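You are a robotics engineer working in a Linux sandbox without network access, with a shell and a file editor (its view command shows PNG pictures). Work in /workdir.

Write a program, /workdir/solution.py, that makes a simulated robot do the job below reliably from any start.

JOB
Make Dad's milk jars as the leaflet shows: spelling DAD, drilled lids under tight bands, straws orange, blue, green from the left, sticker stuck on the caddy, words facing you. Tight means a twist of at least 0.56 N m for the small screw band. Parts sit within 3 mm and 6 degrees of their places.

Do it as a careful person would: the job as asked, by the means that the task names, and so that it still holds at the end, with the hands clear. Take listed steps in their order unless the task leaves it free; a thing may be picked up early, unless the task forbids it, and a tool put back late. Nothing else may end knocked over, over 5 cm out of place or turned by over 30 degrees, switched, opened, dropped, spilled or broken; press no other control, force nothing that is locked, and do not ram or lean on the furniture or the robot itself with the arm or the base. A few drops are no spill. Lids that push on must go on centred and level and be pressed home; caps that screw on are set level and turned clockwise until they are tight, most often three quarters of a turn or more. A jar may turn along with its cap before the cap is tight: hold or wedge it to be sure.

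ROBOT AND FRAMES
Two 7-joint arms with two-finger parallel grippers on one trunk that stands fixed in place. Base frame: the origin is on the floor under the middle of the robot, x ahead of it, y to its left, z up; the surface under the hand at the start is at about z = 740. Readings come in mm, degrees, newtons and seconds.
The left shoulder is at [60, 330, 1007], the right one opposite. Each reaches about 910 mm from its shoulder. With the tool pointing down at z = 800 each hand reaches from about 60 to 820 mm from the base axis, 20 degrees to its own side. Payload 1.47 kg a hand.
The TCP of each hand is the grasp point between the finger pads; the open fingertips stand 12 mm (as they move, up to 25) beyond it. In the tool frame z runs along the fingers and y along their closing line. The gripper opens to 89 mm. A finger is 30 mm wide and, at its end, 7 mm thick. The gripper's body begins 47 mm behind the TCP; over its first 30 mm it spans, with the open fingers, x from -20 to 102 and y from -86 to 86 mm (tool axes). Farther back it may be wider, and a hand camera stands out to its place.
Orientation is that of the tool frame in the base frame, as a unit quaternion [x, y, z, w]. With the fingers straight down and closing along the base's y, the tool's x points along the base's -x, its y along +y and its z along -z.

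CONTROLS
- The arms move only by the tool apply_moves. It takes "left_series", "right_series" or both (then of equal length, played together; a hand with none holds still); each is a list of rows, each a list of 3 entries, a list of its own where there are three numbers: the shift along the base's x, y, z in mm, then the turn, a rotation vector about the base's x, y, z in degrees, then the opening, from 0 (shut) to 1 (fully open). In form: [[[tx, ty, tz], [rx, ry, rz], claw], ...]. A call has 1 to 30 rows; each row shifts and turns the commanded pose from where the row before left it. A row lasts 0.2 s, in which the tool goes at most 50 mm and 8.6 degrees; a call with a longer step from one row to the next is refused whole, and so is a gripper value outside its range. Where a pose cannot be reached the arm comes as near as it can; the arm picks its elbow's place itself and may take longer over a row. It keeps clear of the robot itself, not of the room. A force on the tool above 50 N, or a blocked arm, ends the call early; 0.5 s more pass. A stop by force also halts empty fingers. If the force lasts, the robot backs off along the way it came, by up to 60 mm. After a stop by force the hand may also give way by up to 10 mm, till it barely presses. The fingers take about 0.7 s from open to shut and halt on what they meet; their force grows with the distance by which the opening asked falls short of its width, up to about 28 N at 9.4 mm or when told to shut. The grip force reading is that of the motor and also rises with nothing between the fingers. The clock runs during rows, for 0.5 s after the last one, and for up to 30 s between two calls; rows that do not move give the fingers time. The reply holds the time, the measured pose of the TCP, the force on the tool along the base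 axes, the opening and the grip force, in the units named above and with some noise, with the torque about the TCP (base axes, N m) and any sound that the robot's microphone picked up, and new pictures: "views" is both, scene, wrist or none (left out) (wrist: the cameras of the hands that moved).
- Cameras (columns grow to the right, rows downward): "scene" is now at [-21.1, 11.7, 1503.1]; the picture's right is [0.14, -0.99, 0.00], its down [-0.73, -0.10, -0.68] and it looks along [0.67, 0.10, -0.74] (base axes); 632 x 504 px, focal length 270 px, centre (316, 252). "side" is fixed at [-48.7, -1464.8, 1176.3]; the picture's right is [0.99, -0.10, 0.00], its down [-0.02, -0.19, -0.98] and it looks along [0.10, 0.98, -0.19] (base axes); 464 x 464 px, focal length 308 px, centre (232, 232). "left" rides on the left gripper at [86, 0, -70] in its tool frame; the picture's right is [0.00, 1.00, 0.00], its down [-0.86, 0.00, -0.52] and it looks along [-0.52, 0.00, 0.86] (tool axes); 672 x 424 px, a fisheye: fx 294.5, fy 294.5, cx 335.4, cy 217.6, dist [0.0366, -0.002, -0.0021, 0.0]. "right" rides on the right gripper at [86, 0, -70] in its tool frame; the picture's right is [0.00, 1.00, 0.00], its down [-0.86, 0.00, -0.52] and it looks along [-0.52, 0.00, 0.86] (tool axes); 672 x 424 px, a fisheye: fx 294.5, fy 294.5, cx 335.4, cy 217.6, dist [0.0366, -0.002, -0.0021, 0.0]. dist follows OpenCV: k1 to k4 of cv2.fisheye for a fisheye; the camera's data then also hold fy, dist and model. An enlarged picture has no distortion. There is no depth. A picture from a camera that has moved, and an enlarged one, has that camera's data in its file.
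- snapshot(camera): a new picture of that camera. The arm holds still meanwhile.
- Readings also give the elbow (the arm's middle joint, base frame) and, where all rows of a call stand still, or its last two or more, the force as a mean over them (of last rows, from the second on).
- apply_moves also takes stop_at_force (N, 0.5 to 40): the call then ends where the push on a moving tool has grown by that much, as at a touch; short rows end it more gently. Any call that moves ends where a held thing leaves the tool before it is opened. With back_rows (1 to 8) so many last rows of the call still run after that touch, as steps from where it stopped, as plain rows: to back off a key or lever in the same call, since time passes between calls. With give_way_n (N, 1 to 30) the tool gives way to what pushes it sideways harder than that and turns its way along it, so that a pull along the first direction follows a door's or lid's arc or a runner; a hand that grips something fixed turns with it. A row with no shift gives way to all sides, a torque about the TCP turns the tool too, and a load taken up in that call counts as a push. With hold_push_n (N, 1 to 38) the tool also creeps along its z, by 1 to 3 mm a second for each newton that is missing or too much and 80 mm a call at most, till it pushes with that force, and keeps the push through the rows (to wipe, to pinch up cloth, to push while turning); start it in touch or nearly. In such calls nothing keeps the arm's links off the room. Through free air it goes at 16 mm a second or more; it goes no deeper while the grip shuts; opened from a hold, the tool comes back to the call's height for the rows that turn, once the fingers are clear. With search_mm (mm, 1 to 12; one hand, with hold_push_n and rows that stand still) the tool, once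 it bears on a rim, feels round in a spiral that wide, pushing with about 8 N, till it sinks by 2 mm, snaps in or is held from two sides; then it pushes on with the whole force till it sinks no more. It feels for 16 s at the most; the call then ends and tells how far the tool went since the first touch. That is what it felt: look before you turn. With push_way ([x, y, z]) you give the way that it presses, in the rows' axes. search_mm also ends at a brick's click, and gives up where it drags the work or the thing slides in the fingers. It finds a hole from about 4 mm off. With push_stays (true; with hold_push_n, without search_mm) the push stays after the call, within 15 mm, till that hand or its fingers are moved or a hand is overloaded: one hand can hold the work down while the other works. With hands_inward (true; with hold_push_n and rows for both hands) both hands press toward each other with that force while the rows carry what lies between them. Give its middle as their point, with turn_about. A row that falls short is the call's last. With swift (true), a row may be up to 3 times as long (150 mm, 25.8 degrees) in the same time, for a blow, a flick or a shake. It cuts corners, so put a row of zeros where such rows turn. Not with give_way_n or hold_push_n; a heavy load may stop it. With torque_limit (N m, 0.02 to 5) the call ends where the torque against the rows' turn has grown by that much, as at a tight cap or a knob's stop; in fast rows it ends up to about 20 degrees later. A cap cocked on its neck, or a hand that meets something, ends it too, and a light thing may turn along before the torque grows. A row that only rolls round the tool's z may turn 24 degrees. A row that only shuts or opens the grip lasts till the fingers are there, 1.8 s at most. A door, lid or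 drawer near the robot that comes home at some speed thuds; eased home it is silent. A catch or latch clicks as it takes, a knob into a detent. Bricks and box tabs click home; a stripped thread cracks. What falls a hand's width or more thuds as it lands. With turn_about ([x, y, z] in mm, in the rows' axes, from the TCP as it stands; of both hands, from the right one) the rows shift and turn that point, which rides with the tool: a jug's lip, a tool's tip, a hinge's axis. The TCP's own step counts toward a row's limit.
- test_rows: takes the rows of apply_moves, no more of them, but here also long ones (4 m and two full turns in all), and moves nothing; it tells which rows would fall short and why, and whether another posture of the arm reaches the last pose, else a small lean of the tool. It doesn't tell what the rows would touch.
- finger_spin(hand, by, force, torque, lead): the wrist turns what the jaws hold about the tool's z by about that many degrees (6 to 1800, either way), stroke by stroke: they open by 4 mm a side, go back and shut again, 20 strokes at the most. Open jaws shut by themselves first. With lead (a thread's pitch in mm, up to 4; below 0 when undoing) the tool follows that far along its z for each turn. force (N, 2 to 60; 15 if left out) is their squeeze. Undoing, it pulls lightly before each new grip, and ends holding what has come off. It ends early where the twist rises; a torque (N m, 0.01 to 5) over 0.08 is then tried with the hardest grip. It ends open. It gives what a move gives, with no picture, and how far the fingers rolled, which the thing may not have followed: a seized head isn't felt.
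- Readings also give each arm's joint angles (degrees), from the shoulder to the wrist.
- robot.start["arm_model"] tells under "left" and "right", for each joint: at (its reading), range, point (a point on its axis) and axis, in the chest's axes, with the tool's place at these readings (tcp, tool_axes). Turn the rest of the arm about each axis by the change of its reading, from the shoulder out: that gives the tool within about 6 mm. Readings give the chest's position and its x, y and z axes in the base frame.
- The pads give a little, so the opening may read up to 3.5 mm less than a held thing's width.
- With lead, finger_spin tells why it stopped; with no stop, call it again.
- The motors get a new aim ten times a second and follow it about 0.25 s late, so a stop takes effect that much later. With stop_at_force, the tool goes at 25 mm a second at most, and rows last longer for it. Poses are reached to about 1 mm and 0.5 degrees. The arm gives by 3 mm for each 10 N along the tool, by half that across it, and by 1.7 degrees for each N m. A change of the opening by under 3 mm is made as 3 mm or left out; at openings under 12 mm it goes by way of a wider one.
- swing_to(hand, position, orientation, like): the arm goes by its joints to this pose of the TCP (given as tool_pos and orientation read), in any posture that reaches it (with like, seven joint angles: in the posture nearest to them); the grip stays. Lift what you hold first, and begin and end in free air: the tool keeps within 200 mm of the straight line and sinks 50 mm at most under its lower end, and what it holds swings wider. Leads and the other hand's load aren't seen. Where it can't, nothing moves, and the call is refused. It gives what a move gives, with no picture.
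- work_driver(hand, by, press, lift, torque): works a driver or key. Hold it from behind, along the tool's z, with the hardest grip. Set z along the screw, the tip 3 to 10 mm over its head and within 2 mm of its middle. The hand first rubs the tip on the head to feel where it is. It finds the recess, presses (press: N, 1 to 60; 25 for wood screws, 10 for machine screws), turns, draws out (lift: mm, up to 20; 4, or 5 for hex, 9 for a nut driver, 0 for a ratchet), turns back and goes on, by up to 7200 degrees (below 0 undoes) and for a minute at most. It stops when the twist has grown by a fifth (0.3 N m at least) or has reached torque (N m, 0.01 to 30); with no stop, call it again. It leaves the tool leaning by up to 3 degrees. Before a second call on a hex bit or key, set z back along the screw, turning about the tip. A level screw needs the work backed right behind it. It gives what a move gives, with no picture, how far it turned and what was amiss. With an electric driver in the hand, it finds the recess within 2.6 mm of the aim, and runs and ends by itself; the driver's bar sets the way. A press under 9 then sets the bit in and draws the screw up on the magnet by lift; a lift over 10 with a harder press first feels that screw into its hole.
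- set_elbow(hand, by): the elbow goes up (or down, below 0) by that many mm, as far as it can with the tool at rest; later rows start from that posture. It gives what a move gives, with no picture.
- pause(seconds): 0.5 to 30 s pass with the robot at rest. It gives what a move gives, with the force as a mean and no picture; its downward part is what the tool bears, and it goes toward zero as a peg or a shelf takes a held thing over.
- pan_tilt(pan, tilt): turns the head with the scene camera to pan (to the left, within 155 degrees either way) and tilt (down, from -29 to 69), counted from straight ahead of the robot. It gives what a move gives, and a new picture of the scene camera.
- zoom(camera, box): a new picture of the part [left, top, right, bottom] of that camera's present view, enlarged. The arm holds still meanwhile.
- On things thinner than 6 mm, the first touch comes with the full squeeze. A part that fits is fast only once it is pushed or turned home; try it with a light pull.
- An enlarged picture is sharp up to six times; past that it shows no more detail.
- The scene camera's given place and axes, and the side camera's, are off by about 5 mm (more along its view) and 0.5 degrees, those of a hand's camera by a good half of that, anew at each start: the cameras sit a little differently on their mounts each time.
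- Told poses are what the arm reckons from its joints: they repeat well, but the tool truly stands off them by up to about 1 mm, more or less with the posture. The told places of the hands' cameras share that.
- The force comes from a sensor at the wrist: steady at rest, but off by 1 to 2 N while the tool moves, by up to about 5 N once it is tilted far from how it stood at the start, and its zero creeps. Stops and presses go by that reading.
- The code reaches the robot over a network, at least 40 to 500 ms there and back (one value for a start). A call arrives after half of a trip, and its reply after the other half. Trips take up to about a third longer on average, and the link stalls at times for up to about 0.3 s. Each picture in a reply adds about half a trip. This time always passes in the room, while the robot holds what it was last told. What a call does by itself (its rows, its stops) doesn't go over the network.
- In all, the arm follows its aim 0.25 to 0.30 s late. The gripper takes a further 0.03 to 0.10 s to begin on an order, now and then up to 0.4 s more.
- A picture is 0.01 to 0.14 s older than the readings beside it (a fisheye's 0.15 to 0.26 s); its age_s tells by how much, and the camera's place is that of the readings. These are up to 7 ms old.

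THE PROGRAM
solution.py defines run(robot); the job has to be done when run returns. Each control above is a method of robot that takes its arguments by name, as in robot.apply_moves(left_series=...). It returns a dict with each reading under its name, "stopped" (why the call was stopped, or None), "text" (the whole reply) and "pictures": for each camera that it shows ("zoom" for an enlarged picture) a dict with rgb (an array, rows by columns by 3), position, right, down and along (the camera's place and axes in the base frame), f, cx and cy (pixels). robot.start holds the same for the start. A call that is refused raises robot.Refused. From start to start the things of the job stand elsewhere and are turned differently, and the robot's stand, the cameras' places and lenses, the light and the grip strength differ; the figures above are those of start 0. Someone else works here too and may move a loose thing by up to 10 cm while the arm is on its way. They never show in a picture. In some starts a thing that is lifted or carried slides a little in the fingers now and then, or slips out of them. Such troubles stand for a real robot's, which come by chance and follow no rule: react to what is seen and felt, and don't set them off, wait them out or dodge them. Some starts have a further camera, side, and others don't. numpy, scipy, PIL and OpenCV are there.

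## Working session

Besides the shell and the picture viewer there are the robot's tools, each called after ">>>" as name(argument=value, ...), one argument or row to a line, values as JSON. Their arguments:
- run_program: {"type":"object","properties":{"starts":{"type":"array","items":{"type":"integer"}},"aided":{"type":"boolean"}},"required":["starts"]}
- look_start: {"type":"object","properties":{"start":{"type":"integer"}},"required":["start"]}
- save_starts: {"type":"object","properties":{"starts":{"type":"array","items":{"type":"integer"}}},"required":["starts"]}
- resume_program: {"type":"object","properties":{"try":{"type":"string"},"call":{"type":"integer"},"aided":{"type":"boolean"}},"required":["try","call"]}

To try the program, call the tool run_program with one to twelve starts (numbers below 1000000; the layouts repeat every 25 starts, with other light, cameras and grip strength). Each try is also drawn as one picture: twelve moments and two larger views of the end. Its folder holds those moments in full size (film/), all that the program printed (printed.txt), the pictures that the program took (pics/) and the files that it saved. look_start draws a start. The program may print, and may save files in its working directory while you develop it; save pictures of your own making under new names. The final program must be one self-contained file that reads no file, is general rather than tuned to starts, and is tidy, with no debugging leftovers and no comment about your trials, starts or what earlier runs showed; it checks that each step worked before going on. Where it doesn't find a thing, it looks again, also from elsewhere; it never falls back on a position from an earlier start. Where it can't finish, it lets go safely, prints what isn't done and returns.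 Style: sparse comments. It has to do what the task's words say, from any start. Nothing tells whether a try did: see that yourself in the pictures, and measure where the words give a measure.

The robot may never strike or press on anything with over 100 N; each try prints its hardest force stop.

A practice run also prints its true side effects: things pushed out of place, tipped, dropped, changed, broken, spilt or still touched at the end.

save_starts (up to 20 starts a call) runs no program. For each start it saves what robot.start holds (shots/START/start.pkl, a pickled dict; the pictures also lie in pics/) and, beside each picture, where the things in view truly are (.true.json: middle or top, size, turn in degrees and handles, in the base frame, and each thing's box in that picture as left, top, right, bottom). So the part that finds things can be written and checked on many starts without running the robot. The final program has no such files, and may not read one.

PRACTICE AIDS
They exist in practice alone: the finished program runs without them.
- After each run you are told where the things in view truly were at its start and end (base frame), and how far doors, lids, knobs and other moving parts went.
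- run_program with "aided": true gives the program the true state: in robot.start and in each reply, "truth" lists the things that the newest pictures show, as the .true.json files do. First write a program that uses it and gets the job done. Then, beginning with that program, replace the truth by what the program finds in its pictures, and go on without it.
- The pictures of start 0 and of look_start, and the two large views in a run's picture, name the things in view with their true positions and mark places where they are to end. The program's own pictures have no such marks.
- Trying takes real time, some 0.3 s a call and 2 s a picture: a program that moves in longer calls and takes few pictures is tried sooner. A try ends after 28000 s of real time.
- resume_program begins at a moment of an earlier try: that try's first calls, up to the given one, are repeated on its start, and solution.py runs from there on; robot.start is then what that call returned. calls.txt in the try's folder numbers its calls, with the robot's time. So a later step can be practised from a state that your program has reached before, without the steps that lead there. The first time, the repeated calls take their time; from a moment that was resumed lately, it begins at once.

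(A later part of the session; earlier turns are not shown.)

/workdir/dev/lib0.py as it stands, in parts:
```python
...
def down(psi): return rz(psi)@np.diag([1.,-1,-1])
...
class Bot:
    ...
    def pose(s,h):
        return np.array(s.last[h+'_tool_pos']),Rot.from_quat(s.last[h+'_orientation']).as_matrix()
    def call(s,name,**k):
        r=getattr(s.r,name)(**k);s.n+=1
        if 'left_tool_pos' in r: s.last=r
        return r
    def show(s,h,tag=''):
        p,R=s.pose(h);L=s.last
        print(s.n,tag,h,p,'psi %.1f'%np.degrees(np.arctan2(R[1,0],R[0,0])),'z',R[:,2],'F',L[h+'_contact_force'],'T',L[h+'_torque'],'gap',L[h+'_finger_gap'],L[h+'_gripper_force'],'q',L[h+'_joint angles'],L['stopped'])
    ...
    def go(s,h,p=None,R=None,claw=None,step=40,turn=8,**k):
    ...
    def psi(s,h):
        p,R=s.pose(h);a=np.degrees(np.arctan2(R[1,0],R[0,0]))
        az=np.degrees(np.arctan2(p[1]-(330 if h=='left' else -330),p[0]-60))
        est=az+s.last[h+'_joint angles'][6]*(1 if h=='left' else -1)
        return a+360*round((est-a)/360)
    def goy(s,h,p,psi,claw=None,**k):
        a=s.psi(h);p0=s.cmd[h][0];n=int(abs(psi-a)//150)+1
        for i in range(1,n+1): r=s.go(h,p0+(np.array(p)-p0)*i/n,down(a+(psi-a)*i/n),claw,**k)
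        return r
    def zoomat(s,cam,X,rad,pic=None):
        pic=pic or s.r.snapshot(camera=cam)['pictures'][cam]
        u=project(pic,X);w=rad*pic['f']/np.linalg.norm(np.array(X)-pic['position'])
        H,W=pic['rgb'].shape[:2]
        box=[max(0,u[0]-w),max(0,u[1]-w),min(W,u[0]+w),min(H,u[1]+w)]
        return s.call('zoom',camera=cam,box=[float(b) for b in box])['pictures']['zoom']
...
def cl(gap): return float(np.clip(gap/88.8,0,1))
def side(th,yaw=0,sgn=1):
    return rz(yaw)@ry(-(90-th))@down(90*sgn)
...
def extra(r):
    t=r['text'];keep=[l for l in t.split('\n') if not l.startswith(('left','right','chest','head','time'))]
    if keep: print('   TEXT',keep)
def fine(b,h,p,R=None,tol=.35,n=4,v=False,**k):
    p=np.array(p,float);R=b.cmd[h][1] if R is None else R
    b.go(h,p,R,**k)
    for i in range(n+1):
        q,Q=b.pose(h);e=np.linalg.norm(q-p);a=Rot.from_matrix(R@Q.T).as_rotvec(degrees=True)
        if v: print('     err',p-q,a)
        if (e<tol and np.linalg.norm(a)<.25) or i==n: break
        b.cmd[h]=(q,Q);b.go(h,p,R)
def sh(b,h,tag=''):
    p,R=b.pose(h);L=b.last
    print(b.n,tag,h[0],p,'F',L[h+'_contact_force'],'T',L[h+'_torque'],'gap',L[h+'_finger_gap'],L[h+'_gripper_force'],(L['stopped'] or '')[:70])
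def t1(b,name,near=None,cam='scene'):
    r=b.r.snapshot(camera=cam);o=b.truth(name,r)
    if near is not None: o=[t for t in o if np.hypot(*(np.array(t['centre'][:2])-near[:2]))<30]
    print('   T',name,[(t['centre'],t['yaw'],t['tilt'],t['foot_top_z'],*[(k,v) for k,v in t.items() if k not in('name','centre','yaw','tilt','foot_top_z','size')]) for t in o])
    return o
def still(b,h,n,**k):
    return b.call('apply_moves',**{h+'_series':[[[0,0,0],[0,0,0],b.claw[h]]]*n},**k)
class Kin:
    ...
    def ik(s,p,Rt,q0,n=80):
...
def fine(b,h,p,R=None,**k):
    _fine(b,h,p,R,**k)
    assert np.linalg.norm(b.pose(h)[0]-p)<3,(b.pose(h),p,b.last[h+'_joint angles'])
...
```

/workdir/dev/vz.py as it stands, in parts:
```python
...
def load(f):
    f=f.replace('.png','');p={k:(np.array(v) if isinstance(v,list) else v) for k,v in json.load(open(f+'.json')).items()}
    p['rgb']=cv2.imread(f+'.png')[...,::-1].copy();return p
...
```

View /workdir/pics/m.png

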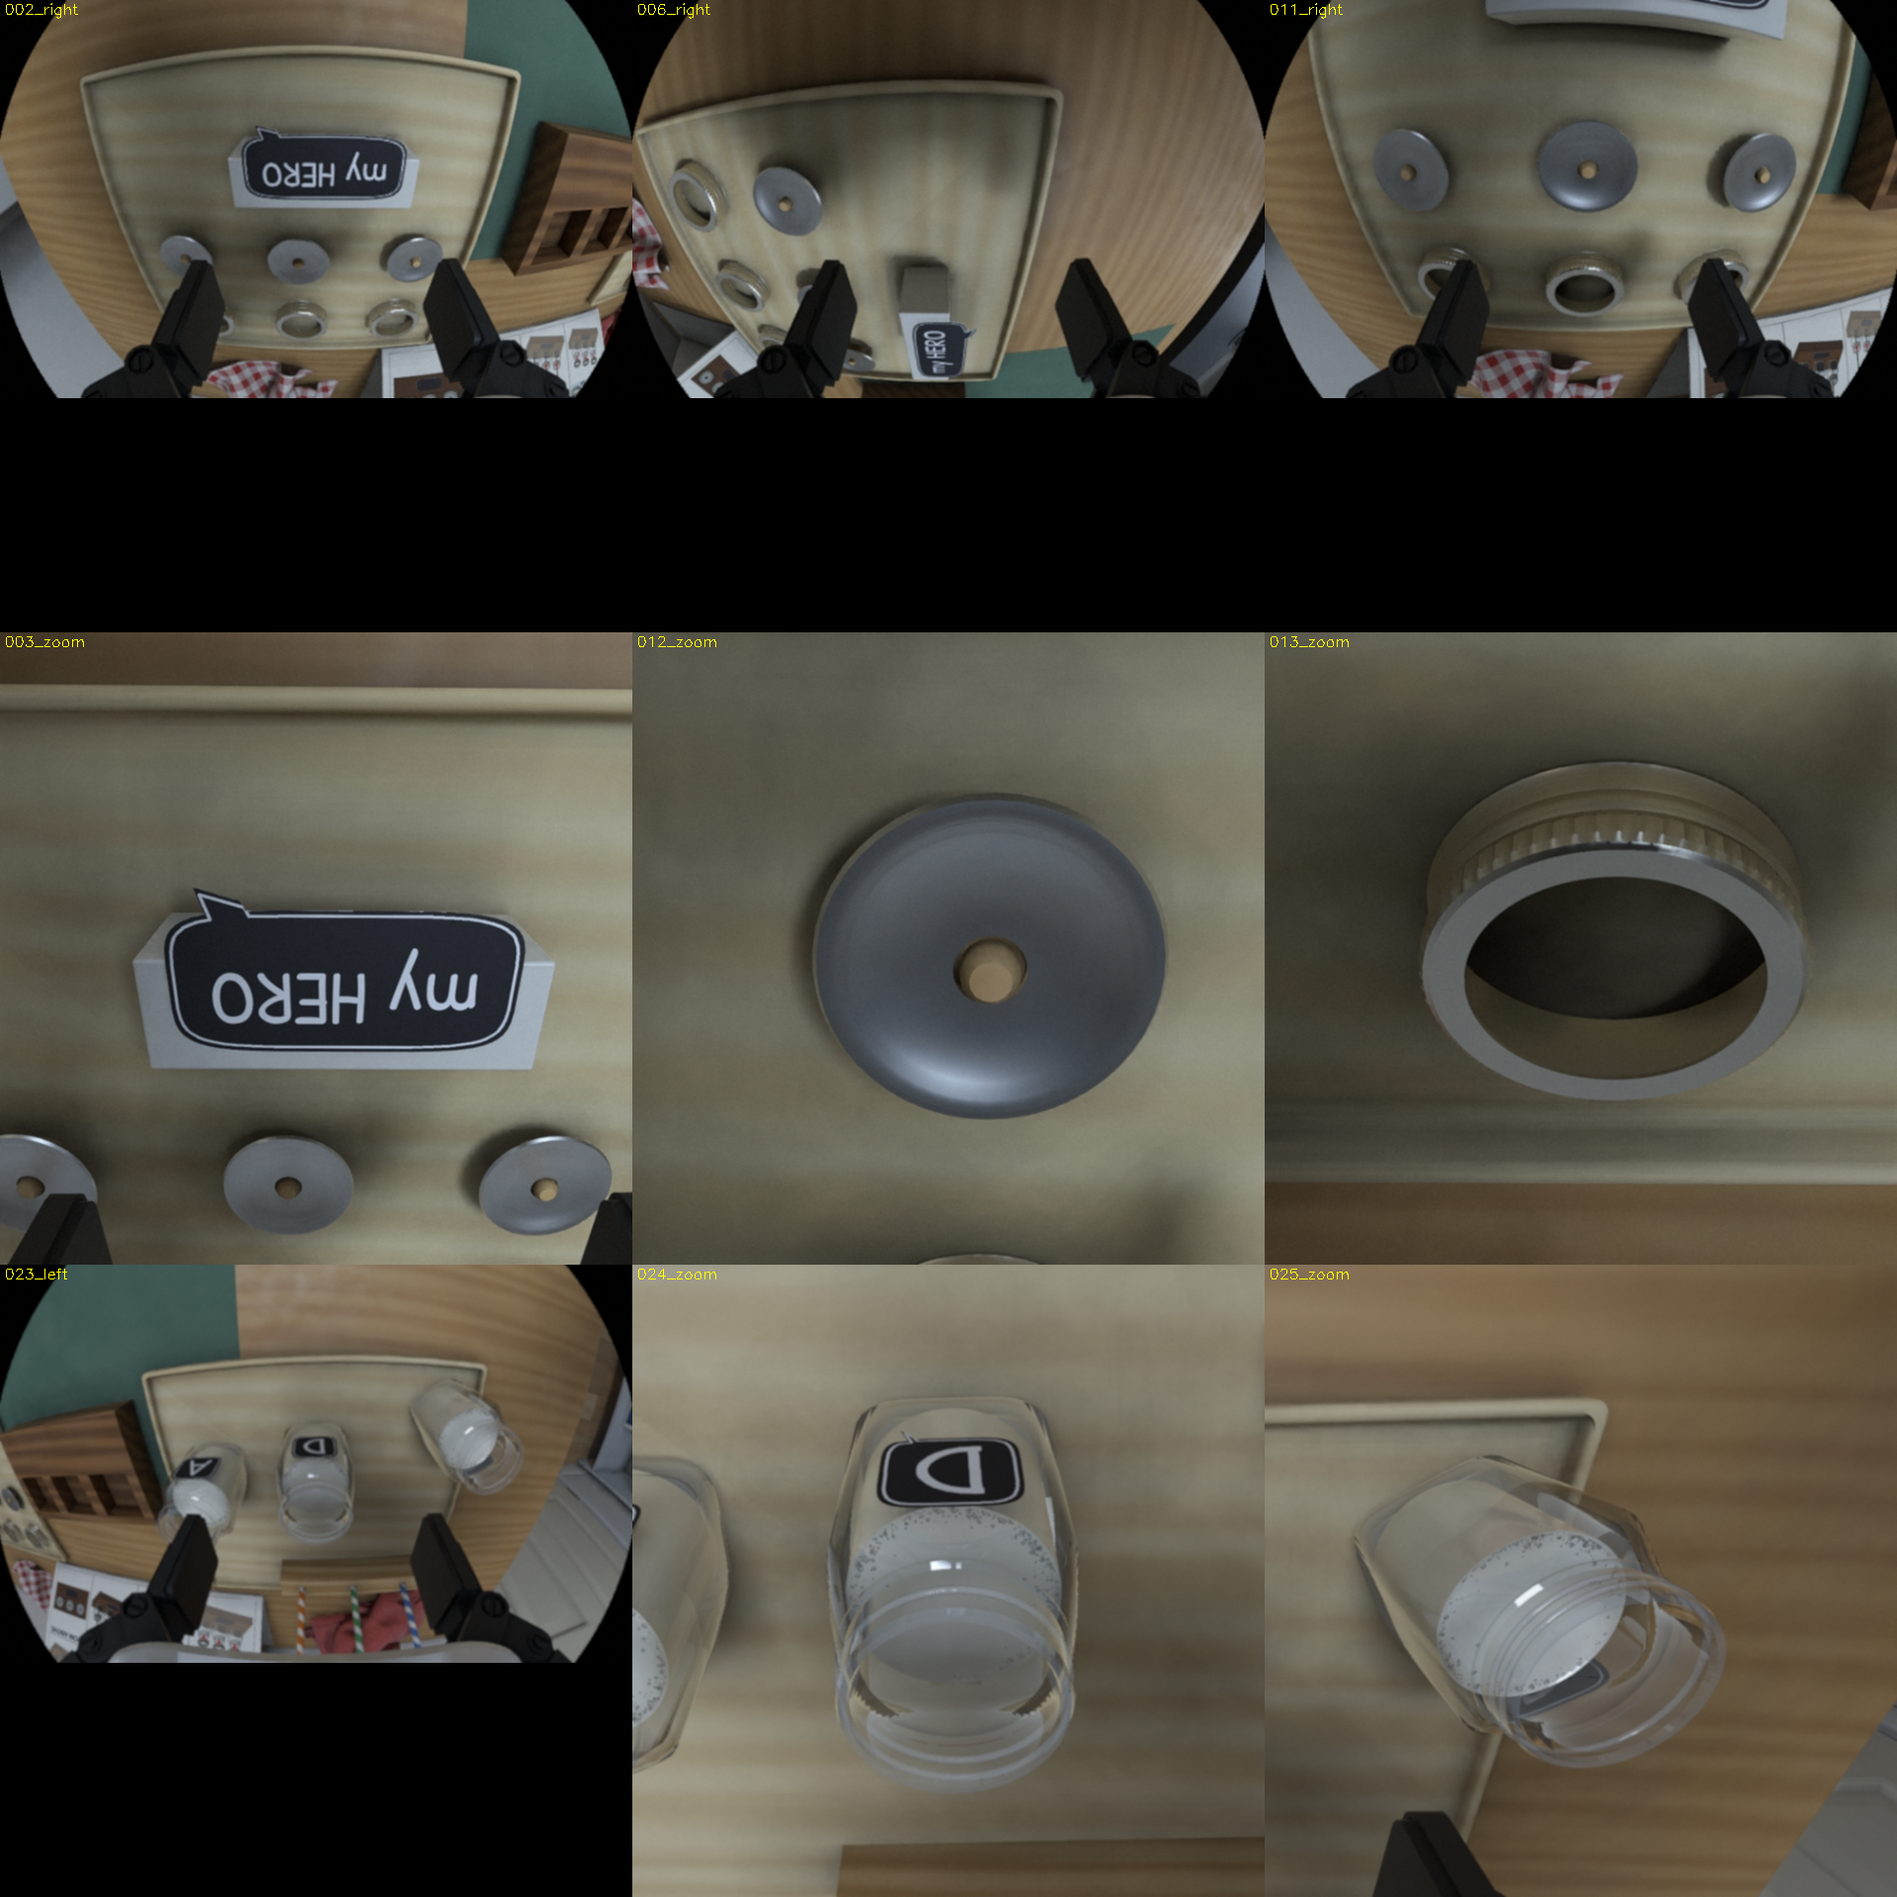

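```bash
cd /workdir; cat >> dev/lib0.py <<'E'
def swingR(b,h,p,R,seed):
    K=Kin(pickle.load(open('/workdir/shots/0/start.pkl','rb'))['arm_model'][h])
    q,e=K.ik(np.array(p,float),R,np.radians(seed))
    r=b.call('swing_to',hand=h,position=[float(x) for x in p],orientation=Rot.from_matrix(R).as_quat().tolist(),like=np.degrees(q).tolist())
    b.cmd[h]=(np.array(p,float),R);print('swing',e,np.degrees(q).round(),r[h+'_joint angles'],r[h+'_tool_pos'],r[h+'_elbow'],r['time'])
def force(b,h): return np.array(b.last.get(h+'_mean force',b.last[h+'_contact_force']))
def press(b,h,N,zero,n=5):
    for i in range(n):
        e=force(b,h)-zero-[0,0,N]
        if np.linalg.norm(e)<2: break
        z=b.cmd[h][1][:,2];d=.15*e+.15*z*(z@e)
        b.go(h,b.cmd[h][0]+d);sh(b,h,'press')
E
cat > dev/e8.py <<'E'
def run(robot):
    b=Bot(robot);h='right';b.claw[h]=0;py=95;l='left'
    RL=side(35,-85,1);tip=np.array([392.,122,774]);pl=tip-RL[:,2]*24.3+[0,0,6]
    b.go(l,claw=0)
    print(RL)
    b.go(l,pl+[0,120,100],RL);b.show(l)
    fine(b,l,pl+[0,0,12],RL,tol=1);b.show(l);still(b,l,3);z=force(b,l)
    b.go(l,pl-[0,0,12],stop_at_force=2);sh(b,l);t1(b,'caddy')
    press(b,l,20,z);t1(b,'caddy')
    b.call('pause',seconds=5);sh(b,l)
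    robot.snapshot(camera='left');robot.snapshot(camera='side')
    b.cmd[h]=b.pose(h)
    b.go(h,claw=cl(66));b.goy(h,b.cmd[h][0],90);b.go(h,claw=0);b.show(h);sh(b,l)
    for k in range(12):
        r=b.call('apply_moves',right_series=[[[0,0,0],[0,0,-7.5],0]]*3,hold_push_n=4,torque_limit=.15);sh(b,h);t1(b,'band',[466,py],h)
        if r['stopped']: break
    for k in range(20):
        r=b.call('apply_moves',right_series=[[[0,0,0],[0,0,-1],0]]*3,torque_limit=.5);print('psi %.1f'%b.psi(h),end=' ');sh(b,h);t1(b,'band',[466,py],h);sh(b,l)
        if r['right_torque'][2]>.8: break
    t1(b,'mason');t1(b,'caddy')
    for k in range(8):
        r=b.call('apply_moves',right_series=[[[0,0,0],[0,0,1],0]]*2);print('psi %.1f'%b.psi(h),end=' ');sh(b,h);t1(b,'mason',[466,py],h)
        if r['right_torque'][2]<-.15: break
    t1(b,'band',[466,py],h);t1(b,'caddy')
E
cat dev/lib0.py dev/e8.py > solution.py
```

```text
(no output)
```

>>> resume_program(
  try="015_start0",
  call=275,
  aided=true,
)

```text
start 0: the program ran to its end; ended at 405 s after 94 calls; force stops 0; side effects: sip band0 is still touched; sip caddy is still touched; picture: runs/017_start0/film.png
truly, at the start (base frame, mm): oak jar caddy middle [604.0, 34.0, 757.0], turned -88.0 degrees; small mason jar middle [590.0, 322.0, 793.0], turned -89.0 degrees; small drilled lid middle [659.0, -177.0, 759.0], turned -90.0 degrees; striped straw middle [756.0, 306.0, 825.0], turned -89.0 degrees; small mason jar middle [607.0, 229.0, 793.0], turned -89.0 degrees; small drilled lid middle [658.0, -269.0, 759.0], turned -90.0 degrees; striped straw middle [753.0, 426.0, 825.0], turned -89.0 degrees; small mason jar middle [551.0, 434.0, 793.0], turned 120.0 degrees; small drilled lid middle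 [658.0, -361.0, 759.0], turned -90.0 degrees; striped straw middle [754.0, 366.0, 825.0], turned -89.0 degrees; speech bubble sticker middle [568.0, -252.0, 786.0], turned -90.0 degrees; small screw band middle [746.0, -177.0, 753.0], turned -90.0 degrees; small screw band middle [745.0, -361.0, 753.0], turned -90.0 degrees; small screw band middle [745.0, -269.0, 753.0], turned -90.0 degrees; jar tray middle [650.0, 323.0, 760.0], turned -89.0 degrees
truly, at the end (base frame, mm): oak jar caddy middle [440.0, 21.0, 757.0], turned -90.0 degrees; small mason jar middle [466.0, -54.0, 799.0], turned -90.0 degrees; small drilled lid middle [466.0, 95.0, 847.0], turned -85.0 degrees; striped straw middle [756.0, 306.0, 825.0], turned -89.0 degrees; small mason jar middle [467.0, 22.0, 799.0], turned -91.0 degrees; small drilled lid middle [467.0, 22.0, 847.0], turned -91.0 degrees; striped straw middle [753.0, 426.0, 825.0], turned -89.0 degrees; small mason jar middle [466.0, 95.0, 799.0], turned -84.0 degrees; small drilled lid middle [466.0, -54.0, 847.0], turned -91.0 degrees; striped straw middle [754.0, 366.0, 825.0], turned -89.0 degrees; speech bubble sticker middle [405.0, 21.0, 774.0], turned -88.0 degrees; small screw band middle [466.0, 95.0, 843.0], turned -92.0 degrees; small screw band middle [746.0, -363.0, 753.0], turned -90.0 degrees; small screw band middle [747.0, -271.0, 753.0], turned -90.0 degrees; jar tray middle [650.0, 323.0, 760.0], turned -89.0 degrees; lid tray middle [655.0, -274.0, 763.0], turned -90.0 degrees
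[([466.0, 95.0, 843.0], -104.0, 0, [836.0, 850.0])]
40  l [389.7 141.8 794.6] F [-0.7, 0.0, 0.6] T [0.01, -0.07, 0.08] gap 0.0 19.9 
psi -128.6 41  r [464.8  95.  861.9] F [0.4, -0.1, 0.5] T [-0.02, 0.03, 0.51] gap 51.2 27.5 
   T band [([466.0, 95.0, 843.0], -104.0, 0, [836.0, 850.0])]
41  l [389.7 141.8 794.6] F [-0.7, 0.0, 0.4] T [0.0, -0.08, 0.1] gap 0.0 20.0 
psi -131.5 42  r [464.8  95.  861.9] F [0.1, -0.2, 0.1] T [0.02, 0.01, 0.43] gap 51.2 28.0 
   T band [([466.0, 95.0, 843.0], -104.0, 0, [836.0, 850.0])]
42  l [389.7 141.8 794.6] F [-0.5, 0.1, 0.5] T [0.01, -0.07, 0.07] gap 0.0 20.9 
psi -134.5 43  r [464.9  95.2 861.9] F [0.3, -0.5, -0.1] T [0.03, 0.07, 0.28] gap 50.8 26.3 
   T band [([466.0, 95.0, 843.0], -104.0, 0, [836.0, 850.0])]
43  l [389.7 141.8 794.6] F [-0.7, -0.3, 0.5] T [0.02, -0.08, 0.09] gap 0.0 20.2 
psi -136.9 44  r [464.9  95.3 861.9] F [0.6, -0.6, 0.5] T [0.0, 0.02, 0.61] gap 50.5 25.8 
   T band [([466.0, 95.0, 843.0], -104.0, 0, [836.0, 850.0])]
44  l [389.7 141.8 794.6] F [-0.9, 0.0, 0.6] T [0.0, -0.07, 0.08] gap 0.0 20.1 
   T mason [([466.0, -54.0, 799.0], -90.0, 0, [752.0, 847.0]), ([467.0, 22.0, 799.0], -91.0, 0, [752.0, 847.0]), ([466.0, 95.0, 799.0], -96.0, 0, [752.0, 847.0])]
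   T caddy [([440.0, 21.0, 757.0], -90.0, 0, [740.0, 774.0])]
psi -136.5 45  r [465.   95.3 861.9] F [0.1, 0.0, 0.3] T [0.02, 0.02, -0.04] gap 50.5 25.9 
   T mason [([466.0, 95.0, 799.0], -96.0, 0, [752.0, 847.0])]
psi -134.5 46  r [465.   95.1 862. ] F [0.3, -0.1, 0.4] T [0.02, 0.04, 0.0] gap 50.5 26.5 
   T mason [([466.0, 95.0, 799.0], -94.0, 0, [752.0, 847.0])]
psi -132.2 47  r [465.   95.2 862. ] F [0.1, 0.2, 0.4] T [-0.02, 0.02, -0.01] gap 50.5 26.1 
   T mason [([466.0, 95.0, 799.0], -91.0, 0, [752.0, 847.0])]
psi -130.2 48  r [465.   95.4 862. ] F [0.1, 0.5, 0.1] T [-0.02, -0.02, 0.0] gap 50.5 25.9 
   T mason [([466.0, 95.0, 799.0], -89.0, 0, [752.0, 847.0])]
psi -128.2 49  r [465.   95.4 862. ] F [0.1, 0.4, 0.4] T [0.0, -0.03, -0.02] gap 50.5 25.4 
   T mason [([466.0, 95.0, 799.0], -87.0, 0, [752.0, 847.0])]
psi -126.3 50  r [464.9  95.4 862. ] F [0.0, 0.1, 0.3] T [0.02, 0.0, -0.01] gap 50.5 26.0 
   T mason [([466.0, 95.0, 799.0], -85.0, 0, [752.0, 847.0])]
psi -124.9 51  r [465.   95.2 862. ] F [-0.5, 0.4, 0.3] T [-0.03, -0.04, -0.38] gap 50.5 26.1 
   T mason [([466.0, 95.0, 799.0], -84.0, 0, [752.0, 847.0])]
   T band [([466.0, 95.0, 843.0], -92.0, 0, [836.0, 850.0])]
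   T caddy [([440.0, 21.0, 757.0], -90.0, 0, [740.0, 774.0])]
```

```bash
cd /workdir; cat $(ls -d runs/* | tail -1)/printed.txt | cut -c1-220
```

```text
[[ 1.    0.05  0.07]
 [ 0.09 -0.57 -0.82]
 [ 0.    0.82 -0.57]]
2  left [390.4 261.8 893.2] psi 5.1 z [ 0.08 -0.81 -0.58] F [-0.9, 0.1, 0.0] T [0.0, -0.07, 0.08] gap 0.0 20.6 q [-11.0, -8.3, -8.4, 150.1, 56.3, 69.8, -50.3] None
4  left [390.3 141.5 806.3] psi 5.1 z [ 0.07 -0.81 -0.58] F [-1.1, -0.3, -0.2] T [0.01, -0.11, 0.13] gap 0.0 20.4 q [1.9, 6.2, 4.1, 152.0, 85.0, 53.3, -63.1] None
6  l [389.4 141.8 794.6] F [-1.1, 0.6, 0.9] T [0.01, -0.09, 0.09] gap 0.0 20.2 stopped in row 1 (left hand): the force on the tool changed by as much
   T caddy [([440.0, 21.0, 757.0], -90.0, 0, [740.0, 774.0])]
7 press l [389.6 141.7 794.5] F [-6.7, 3.2, 12.9] T [-0.05, 0.03, 0.08] gap 0.0 19.8 
8 press l [389.6 141.8 794.5] F [-5.5, 1.5, 15.2] T [-0.08, 0.01, 0.09] gap 0.0 20.1 
9 press l [389.5 141.8 794.4] F [-4.7, 1.6, 17.3] T [-0.11, -0.01, 0.07] gap 0.0 19.9 
10 press l [389.6 141.8 794.4] F [-4.6, 1.6, 17.3] T [-0.09, -0.01, 0.07] gap 0.0 20.6 
11 press l [389.5 141.8 794.4] F [-2.8, 1.4, 16.3] T [-0.1, -0.05, 0.05] gap 0.0 20.3 
   T caddy [([440.0, 21.0, 757.0], -90.0, 0, [740.0, 774.0])]
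12  l [389.6 141.8 794.5] F [-2.8, 1.3, 16.3] T [-0.09, -0.05, 0.07] gap 0.0 20.7 
16  right [465.   94.8 864.7] psi 90.0 z [-0.  0. -1.] F [0.5, 0.4, 0.1] T [-0.04, 0.0, 0.0] gap 51.2 27.4 q [40.1, 28.4, 7.4, 96.0, -4.2, 55.9, -40.9] None
16  l [389.6 141.7 794.4] F [-2.6, 1.2, 16.2] T [-0.08, -0.04, 0.07] gap 0.0 20.0 
17  r [465.7  95.2 864.5] F [-0.5, -0.7, 3.7] T [0.09, 0.14, 0.04] gap 51.2 27.4 
   T band [([466.0, 95.0, 845.0], 46.0, 0, [838.0, 852.0])]
18  r [465.8  95.4 864.2] F [0.1, 0.0, 3.3] T [0.01, 0.12, 0.03] gap 51.2 27.7 
   T band [([466.0, 95.0, 845.0], 23.0, 1, [837.0, 852.0])]
19  r [465.7  95.2 863.7] F [0.1, 0.0, 3.3] T [0.08, 0.11, 0.04] gap 51.2 27.2 
   T band [([466.0, 95.0, 844.0], 0.0, 0, [837.0, 851.0])]
20  r [465.7  95.1 863.4] F [-0.1, 0.0, 3.9] T [0.11, 0.05, 0.04] gap 51.2 28.1 
   T band [([466.0, 95.0, 844.0], -22.0, 0, [837.0, 851.0])]
21  r [465.4  95.2 863. ] F [0.1, 1.1, 3.4] T [0.21, 0.0, 0.03] gap 51.2 27.1 
   T band [([466.0, 95.0, 843.0], -45.0, 0, [836.0, 851.0])]
22  r [465.4  95.4 862.8] F [-0.8, -0.4, 4.6] T [0.08, -0.01, 0.04] gap 51.2 28.1 
   T band [([466.0, 95.0, 843.0], -67.0, 0, [836.0, 850.0])]
23  r [465.4  94.9 862.3] F [-0.9, -0.1, 3.9] T [-0.01, -0.06, 0.03] gap 51.2 28.3 
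   T band [([466.0, 95.0, 843.0], -90.0, 0, [836.0, 850.0])]
24  r [464.6  95.  862.1] F [-0.8, 1.2, 1.0] T [-0.03, 0.17, -0.05] gap 51.2 26.9 stopped in row 3 (right hand): the torque grew by the amount asked; th
   T band [([465.0, 95.0, 843.0], -96.0, 0, [836.0, 850.0])]
psi -81.1 25  r [465.5  95.9 862.1] F [-0.2, -1.5, 0.4] T [-0.12, 0.02, 0.01] gap 51.2 27.2 
   T band [([466.0, 96.0, 843.0], -99.0, 0, [836.0, 850.0])]
25  l [389.7 141.7 794.6] F [-0.8, -0.1, 0.5] T [0.04, -0.07, 0.09] gap 0.0 20.2 
psi -83.7 26  r [464.9  95.3 862.1] F [0.4, -2.7, 0.4] T [-0.09, -0.02, 0.32] gap 51.2 26.9 
   T band [([466.0, 96.0, 843.0], -101.0, 0, [836.0, 850.0])]
26  l [389.6 141.7 794.6] F [-1.2, -0.1, 0.8] T [0.05, -0.07, 0.1] gap 0.0 20.8 
psi -86.8 27  r [464.8  95.8 862.1] F [1.0, 2.0, 0.4] T [0.01, 0.07, 0.18] gap 50.8 26.9 
   T band [([466.0, 95.0, 843.0], -101.0, 0, [836.0, 850.0])]
27  l [389.7 141.8 794.6] F [-0.9, -0.1, 0.7] T [0.02, -0.07, 0.09] gap 0.0 20.4 
psi -89.2 28  r [464.9  94.9 862. ] F [0.4, 1.2, 0.2] T [-0.06, 0.04, 0.62] gap 50.5 25.6 
   T band [([466.0, 95.0, 843.0], -101.0, 0, [836.0, 850.0])]
28  l [389.7 141.8 794.6] F [-0.7, -0.1, 0.6] T [0.03, -0.08, 0.09] gap 0.0 20.6 
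psi -91.9 29  r [465.   94.9 862. ] F [0.2, -0.4, 0.4] T [0.02, 0.0, 0.78] gap 50.5 26.1 
   T band [([466.0, 95.0, 843.0], -102.0, 0, [836.0, 850.0])]
29  l [389.7 141.8 794.6] F [-0.9, -0.1, 0.8] T [0.03, -0.08, 0.1] gap 0.0 20.4 
psi -94.8 30  r [465.   95.6 862. ] F [1.1, 0.7, 0.1] T [0.01, 0.01, 0.73] gap 50.8 26.4 
   T band [([466.0, 95.0, 843.0], -103.0, 0, [836.0, 850.0])]
30  l [389.7 141.8 794.6] F [-0.8, 0.0, 0.8] T [0.03, -0.08, 0.1] gap 0.0 20.5 
psi -98.1 31  r [465.   94.8 861.9] F [0.5, 0.2, 0.3] T [-0.06, 0.07, 0.66] gap 51.2 27.1 
   T band [([466.0, 95.0, 843.0], -103.0, 0, [836.0, 850.0])]
31  l [389.7 141.8 794.6] F [-0.6, 0.0, 0.7] T [0.02, -0.07, 0.08] gap 0.0 20.6 
psi -100.9 32  r [465.1  95.  861.9] F [0.5, 0.1, 0.1] T [-0.02, 0.04, 0.58] gap 51.2 27.4 
   T band [([466.0, 95.0, 843.0], -104.0, 0, [836.0, 850.0])]
32  l [389.8 141.8 794.6] F [-0.7, 0.0, 0.6] T [0.02, -0.09, 0.1] gap 0.0 21.1 
psi -104.0 33  r [465.1  95.1 861.8] F [0.4, 0.1, 0.1] T [-0.03, 0.04, 0.54] gap 51.2 27.9 
   T band [([466.0, 95.0, 843.0], -104.0, 0, [836.0, 850.0])]
33  l [389.8 141.8 794.6] F [-0.6, 0.1, 0.6] T [0.01, -0.08, 0.09] gap 0.0 20.4 
psi -107.2 34  r [465.1  95.1 861.8] F [0.4, 0.2, 0.1] T [-0.02, 0.0, 0.46] gap 51.2 27.4 
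   T band [([466.0, 95.0, 843.0], -104.0, 0, [836.0, 850.0])]
34  l [389.7 141.8 794.6] F [-0.7, -0.1, 0.7] T [0.03, -0.08, 0.1] gap 0.0 20.7 
psi -110.6 35  r [465.1  95.1 861.8] F [-0.1, -0.2, 0.4] T [0.01, -0.04, 0.28] gap 50.8 27.1 
   T band [([466.0, 95.0, 843.0], -104.0, 0, [836.0, 850.0])]
35  l [389.7 141.8 794.6] F [-0.6, 0.1, 0.6] T [0.01, -0.08, 0.09] gap 0.0 20.5 
psi -113.0 36  r [465.2  95.2 861.8] F [0.5, -0.3, 0.3] T [0.0, 0.06, 0.51] gap 50.8 26.4 
   T band [([466.0, 95.0, 843.0], -104.0, 0, [836.0, 850.0])]
36  l [389.7 141.8 794.6] F [-0.7, 0.1, 0.5] T [0.0, -0.09, 0.1] gap 0.0 20.5 
psi -115.7 37  r [465.2  95.4 861.8] F [0.9, 0.2, 0.4] T [0.03, 0.14, 0.73] gap 50.5 26.0 
   T band [([466.0, 95.0, 843.0], -104.0, 0, [836.0, 850.0])]
37  l [389.7 141.8 794.6] F [-0.7, 0.1, 0.6] T [0.01, -0.08, 0.09] gap 0.0 20.8 
psi -118.7 38  r [464.7  94.9 862. ] F [0.1, -0.1, 0.5] T [-0.03, 0.02, 0.75] gap 50.8 26.8 
   T band [([466.0, 95.0, 843.0], -104.0, 0, [836.0, 850.0])]
38  l [389.7 141.8 794.6] F [-0.8, -0.3, 0.7] T [0.04, -0.08, 0.1] gap 0.0 20.6 
psi -122.0 39  r [464.8  95.  861.9] F [0.2, 0.2, 0.2] T [-0.06, 0.01, 0.64] gap 51.2 27.2 
   T band [([466.0, 95.0, 843.0], -104.0, 0, [836.0, 850.0])]
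39  l [389.7 141.8 794.6] F [-0.8, 0.0, 0.6] T [0.01, -0.08, 0.09] gap 0.0 20.2 
psi -125.3 40  r [464.8  95.  861.9] F [0.6, 0.0, 0.2] T [-0.04, 0.03, 0.59] gap 51.2 27.7 
   T band [([466.0, 95.0, 843.0], -104.0, 0, [836.0, 850.0])]
40  l [389.7 141.8 794.6] F [-0.7, 0.0, 0.6] T [0.01, -0.07, 0.08] gap 0.0 19.9 
psi -128.6 41  r [464.8  95.  861.9] F [0.4, -0.1, 0.5] T [-0.02, 0.03, 0.51] gap 51.2 27.5 
   T band [([466.0, 95.0, 843.0], -104.0, 0, [836.0, 850.0])]
41  l [389.7 141.8 794.6] F [-0.7, 0.0, 0.4] T [0.0, -0.08, 0.1] gap 0.0 20.0 
psi -131.5 42  r [464.8  95.  861.9] F [0.1, -0.2, 0.1] T [0.02, 0.01, 0.43] gap 51.2 28.0 
   T band [([466.0, 95.0, 843.0], -104.0, 0, [836.0, 850.0])]
42  l [389.7 141.8 794.6] F [-0.5, 0.1, 0.5] T [0.01, -0.07, 0.07] gap 0.0 20.9 
psi -134.5 43  r [464.9  95.2 861.9] F [0.3, -0.5, -0.1] T [0.03, 0.07, 0.28] gap 50.8 26.3 
   T band [([466.0, 95.0, 843.0], -104.0, 0, [836.0, 850.0])]
43  l [389.7 141.8 794.6] F [-0.7, -0.3, 0.5] T [0.02, -0.08, 0.09] gap 0.0 20.2 
psi -136.9 44  r [464.9  95.3 861.9] F [0.6, -0.6, 0.5] T [0.0, 0.02, 0.61] gap 50.5 25.8 
   T band [([466.0, 95.0, 843.0], -104.0, 0, [836.0, 850.0])]
44  l [389.7 141.8 794.6] F [-0.9, 0.0, 0.6] T [0.0, -0.07, 0.08] gap 0.0 20.1 
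   T mason [([466.0, -54.0, 799.0], -90.0, 0, [752.0, 847.0]), ([467.0, 22.0, 799.0], -91.0, 0, [752.0, 847.0]), ([466.0, 95.0, 799.0], -96.0, 0, [752.0, 847.0])]
   T caddy [([440.0, 21.0, 757.0], -90.0, 0, [740.0, 774.0])]
psi -136.5 45  r [465.   95.3 861.9] F [0.1, 0.0, 0.3] T [0.02, 0.02, -0.04] gap 50.5 25.9 
   T mason [([466.0, 95.0, 799.0], -96.0, 0, [752.0, 847.0])]
psi -134.5 46  r [465.   95.1 862. ] F [0.3, -0.1, 0.4] T [0.02, 0.04, 0.0] gap 50.5 26.5 
   T mason [([466.0, 95.0, 799.0], -94.0, 0, [752.0, 847.0])]
psi -132.2 47  r [465.   95.2 862. ] F [0.1, 0.2, 0.4] T [-0.02, 0.02, -0.01] gap 50.5 26.1 
   T mason [([466.0, 95.0, 799.0], -91.0, 0, [752.0, 847.0])]
psi -130.2 48  r [465.   95.4 862. ] F [0.1, 0.5, 0.1] T [-0.02, -0.02, 0.0] gap 50.5 25.9 
   T mason [([466.0, 95.0, 799.0], -89.0, 0, [752.0, 847.0])]
psi -128.2 49  r [465.   95.4 862. ] F [0.1, 0.4, 0.4] T [0.0, -0.03, -0.02] gap 50.5 25.4 
   T mason [([466.0, 95.0, 799.0], -87.0, 0, [752.0, 847.0])]
psi -126.3 50  r [464.9  95.4 862. ] F [0.0, 0.1, 0.3] T [0.02, 0.0, -0.01] gap 50.5 26.0 
   T mason [([466.0, 95.0, 799.0], -85.0, 0, [752.0, 847.0])]
psi -124.9 51  r [465.   95.2 862. ] F [-0.5, 0.4, 0.3] T [-0.03, -0.04, -0.38] gap 50.5 26.1 
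   T mason [([466.0, 95.0, 799.0], -84.0, 0, [752.0, 847.0])]
   T band [([466.0, 95.0, 843.0], -92.0, 0, [836.0, 850.0])]
   T caddy [([440.0, 21.0, 757.0], -90.0, 0, [740.0, 774.0])]
```

```bash
cd /workdir
cat > dev/e9.py <<'E'
def run(robot):
    b=Bot(robot);h='right';b.claw[h]=0;py=95;l='left'
    RL=side(35,-85,1);tip=np.array([392.,122,774]);pl=tip-RL[:,2]*24.3+[0,0,6]
    b.go(l,claw=0)
    b.go(l,pl+[0,120,100],RL)
    fine(b,l,pl+[0,0,12],RL,tol=1)
    b.go(l,pl-[0,0,12],stop_at_force=2);sh(b,l)
    r=still(b,l,8,hold_push_n=15,push_way=[0,0,-1],push_stays=True);sh(b,l);t1(b,'caddy')
    def tight(py,T):
        r=b.call('finger_spin',hand=h,by=540,force=20,torque=T,lead=4);print(r['text'].split('\n')[-3:],r['time']);b.show(h);sh(b,l)
        t1(b,'band',[466,py],h);t1(b,'mason',[466,py],h);t1(b,'caddy')
        b.cmd[h]=b.pose(h);b.go(h,claw=0);T=[]
        for k in range(6):
            r=b.call('apply_moves',right_series=[[[0,0,0],[0,0,-2],0]]);T.append(r['right_torque'][2])
        print(T);t1(b,'band',[466,py],h);t1(b,'mason',[466,py],h);sh(b,l)
        a=b.psi(h);b.cmd[h]=b.pose(h);b.go(h,R=down(a+6));b.show(h);b.go(h,claw=cl(66));b.go(h,b.cmd[h][0]+[0,0,40]);t1(b,'mason',[466,py],h)
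    tight(95,.8)
    for (x,y),py,T,off in [((747,-271),21.5,1.2,[1.5,0]),((746,-363),-53.5,.7,[-1,2])]:
        b.goy(h,[600,-150,910],90,cl(68))
        b.goy(h,[x,y,860],90,cl(68));fine(b,h,[x,y,800],down(90),tol=.6);b.go(h,[x,y,749+22.4],step=10);b.go(h,claw=0);sh(b,h,'band')
        b.go(h,[x,y,890],step=20)
        p=np.array([466+off[0],py+off[1],878])
        b.go(h,p+[0,0,12]);fine(b,h,p,down(90),tol=.6);t1(b,'band',[466,py],h)
        r=b.go(h,p-[0,0,20],stop_at_force=3);sh(b,h);t1(b,'band',[466,py],h);sh(b,l)
        r=still(b,h,5,hold_push_n=6,search_mm=4);sh(b,h);extra(r);t1(b,'band',[466,py],h);t1(b,'lid',[466,py],h);t1(b,'mason',[466,py],h);sh(b,l)
        tight(py,T)
    b.goy(h,[450,-250,950],90);b.go(l,pl+[0,20,30]);b.go(l,pl+[0,120,100])
    b.zoomat('scene',[450,21,800],140)
E
cat dev/lib0.py dev/e9.py > solution.py
```

```text
(no output)
```

>>> resume_program(
  try="015_start0",
  call=275,
  aided=true,
)

```text
start 0: the program ran to its end; ended at 553 s after 113 calls; force stops 0; side effects: none; picture: runs/018_start0/film.png
truly, at the start (base frame, mm): oak jar caddy middle [604.0, 34.0, 757.0], turned -88.0 degrees; small mason jar middle [590.0, 322.0, 793.0], turned -89.0 degrees; small drilled lid middle [659.0, -177.0, 759.0], turned -90.0 degrees; striped straw middle [756.0, 306.0, 825.0], turned -89.0 degrees; small mason jar middle [607.0, 229.0, 793.0], turned -89.0 degrees; small drilled lid middle [658.0, -269.0, 759.0], turned -90.0 degrees; striped straw middle [753.0, 426.0, 825.0], turned -89.0 degrees; small mason jar middle [551.0, 434.0, 793.0], turned 120.0 degrees; small drilled lid middle [658.0, -361.0, 759.0], turned -90.0 degrees; striped straw middle [754.0, 366.0, 825.0], turned -89.0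 degrees; speech bubble sticker middle [568.0, -252.0, 786.0], turned -90.0 degrees; small screw band middle [746.0, -177.0, 753.0], turned -90.0 degrees; small screw band middle [745.0, -361.0, 753.0], turned -90.0 degrees; small screw band middle [745.0, -269.0, 753.0], turned -90.0 degrees; jar tray middle [650.0, 323.0, 760.0], turned -89.0 degrees
truly, at the end (base frame, mm): oak jar caddy middle [439.0, 20.0, 757.0], turned -91.0 degrees; small mason jar middle [463.0, -55.0, 799.0], turned -92.0 degrees; small drilled lid middle [466.0, 94.0, 847.0], turned -92.0 degrees; striped straw middle [756.0, 306.0, 825.0], turned -89.0 degrees; small mason jar middle [464.0, 19.0, 799.0], turned -93.0 degrees; small drilled lid middle [464.0, 19.0, 847.0], turned -99.0 degrees; striped straw middle [753.0, 426.0, 825.0], turned -89.0 degrees; small mason jar middle [466.0, 94.0, 799.0], turned -93.0 degrees; small drilled lid middle [463.0, -55.0, 847.0], turned -113.0 degrees; striped straw middle [754.0, 366.0, 825.0], turned -89.0 degrees; speech bubble sticker middle [404.0, 20.0, 774.0], turned -89.0 degrees; small screw band middle [466.0, 94.0, 843.0], turned -100.0 degrees; small screw band middle [463.0, -55.0, 843.0], turned 123.0 degrees; small screw band middle [464.0, 19.0, 843.0], turned -100.0 degrees; lid tray middle [655.0, -274.0, 763.0], turned -90.0 degrees; jar tray middle [650.0, 323.0, 760.0], turned -89.0 degrees

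   T band [([465.0, 20.0, 843.0], -104.0, 0, [836.0, 850.0])]
   T mason [([465.0, 20.0, 800.0], -97.0, 0, [752.0, 847.0])]
46  l [392.  141.6 794.4] F [-3.3, 0.9, 14.2] T [-0.04, -0.06, 0.08] gap 0.0 20.8 
47  right [464.   20.3 861.5] psi -133.0 z [-0.  0. -1.] F [-0.5, 0.7, 0.1] T [0.01, 0.06, -0.01] gap 50.5 26.3 q [75.0, 23.6, -37.7, 110.0, 18.2, 52.4, 161.4] None
   T mason [([464.0, 20.0, 799.0], -92.0, 0, [752.0, 847.0])]
59 band r [ 745.2 -363.5  771.5] F [-0.1, 0.2, 0.2] T [-0.04, 0.0, -0.01] gap 51.2 27.6 
   T band [([465.0, -51.0, 860.0], -90.0, 0, [853.0, 867.0])]
67  r [464.1 -51.6 873.7] F [0.1, 0.0, 0.0] T [-0.02, 0.02, -0.01] gap 51.2 27.9 stopped in row 1 (right hand): the force on the tool changed by as muc
   T band [([465.0, -51.0, 855.0], -90.0, 1, [848.0, 863.0])]
67  l [392.1 141.5 794.4] F [-2.6, 1.2, 16.0] T [-0.07, -0.06, 0.1] gap 0.0 20.4 stopped in row 1 (right hand): the force on the tool changed by as muc
68  r [465.3 -57.6 871.6] F [1.0, -0.4, 5.2] T [-0.05, 0.05, -0.01] gap 51.2 27.5 
   TEXT ['the right tool went since the first touch: [0.5, -6.6, -2.0]']
   T band [([466.0, -57.0, 854.0], -91.0, 0, [847.0, 861.0])]
   T lid [([467.0, -57.0, 848.0], -87.0, 3, [845.0, 851.0])]
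   T mason [([463.0, -55.0, 799.0], -90.0, 0, [752.0, 847.0])]
68  l [392.2 141.5 794.4] F [-2.7, 1.2, 15.8] T [-0.09, -0.08, 0.08] gap 0.0 20.3 
['fingers rolled: 508.0', 'strokes: 5', 'stopped: the twist at the wrist rose to the torque asked for'] 535.8
69  right [461.6 -54.4 863.2] psi -30.3 z [ 0.   -0.01 -1.  ] F [0.1, 0.1, 0.2] T [-0.02, 0.02, -0.01] gap 64.0 0.0 q [64.1, 12.7, -30.5, 121.5, 7.5, 48.0, 59.6] the twist at the wrist rose to the torque asked for
69  l [392.6 141.1 794.6] F [-2.7, 1.1, 16.0] T [-0.06, -0.07, 0.08] gap 0.0 20.3 the twist at the wrist rose to the torque asked for
   T band [([463.0, -55.0, 843.0], 122.0, 0, [836.0, 850.0])]
   T mason [([463.0, -55.0, 799.0], -94.0, 0, [752.0, 847.0])]
   T caddy [([439.0, 20.0, 757.0], -91.0, 0, [740.0, 774.0])]
[-0.02, 0.23, 0.64, 0.57, 0.51, 0.51]
   T band [([463.0, -55.0, 843.0], 118.0, 0, [836.0, 850.0])]
   T mason [([463.0, -55.0, 800.0], -97.0, 0, [752.0, 847.0])]
76  l [392.7 141.1 794.6] F [-2.6, 1.0, 15.8] T [-0.08, -0.08, 0.08] gap 0.0 20.1 
77  right [462.2 -53.8 863.7] psi -36.4 z [-0.   -0.01 -1.  ] F [0.4, 0.1, 0.3] T [-0.15, -0.03, -0.03] gap 51.2 28.5 q [64.0, 12.9, -30.5, 121.1, 8.1, 48.5, 65.0] None
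   T mason [([463.0, -55.0, 799.0], -92.0, 0, [752.0, 847.0])]
```

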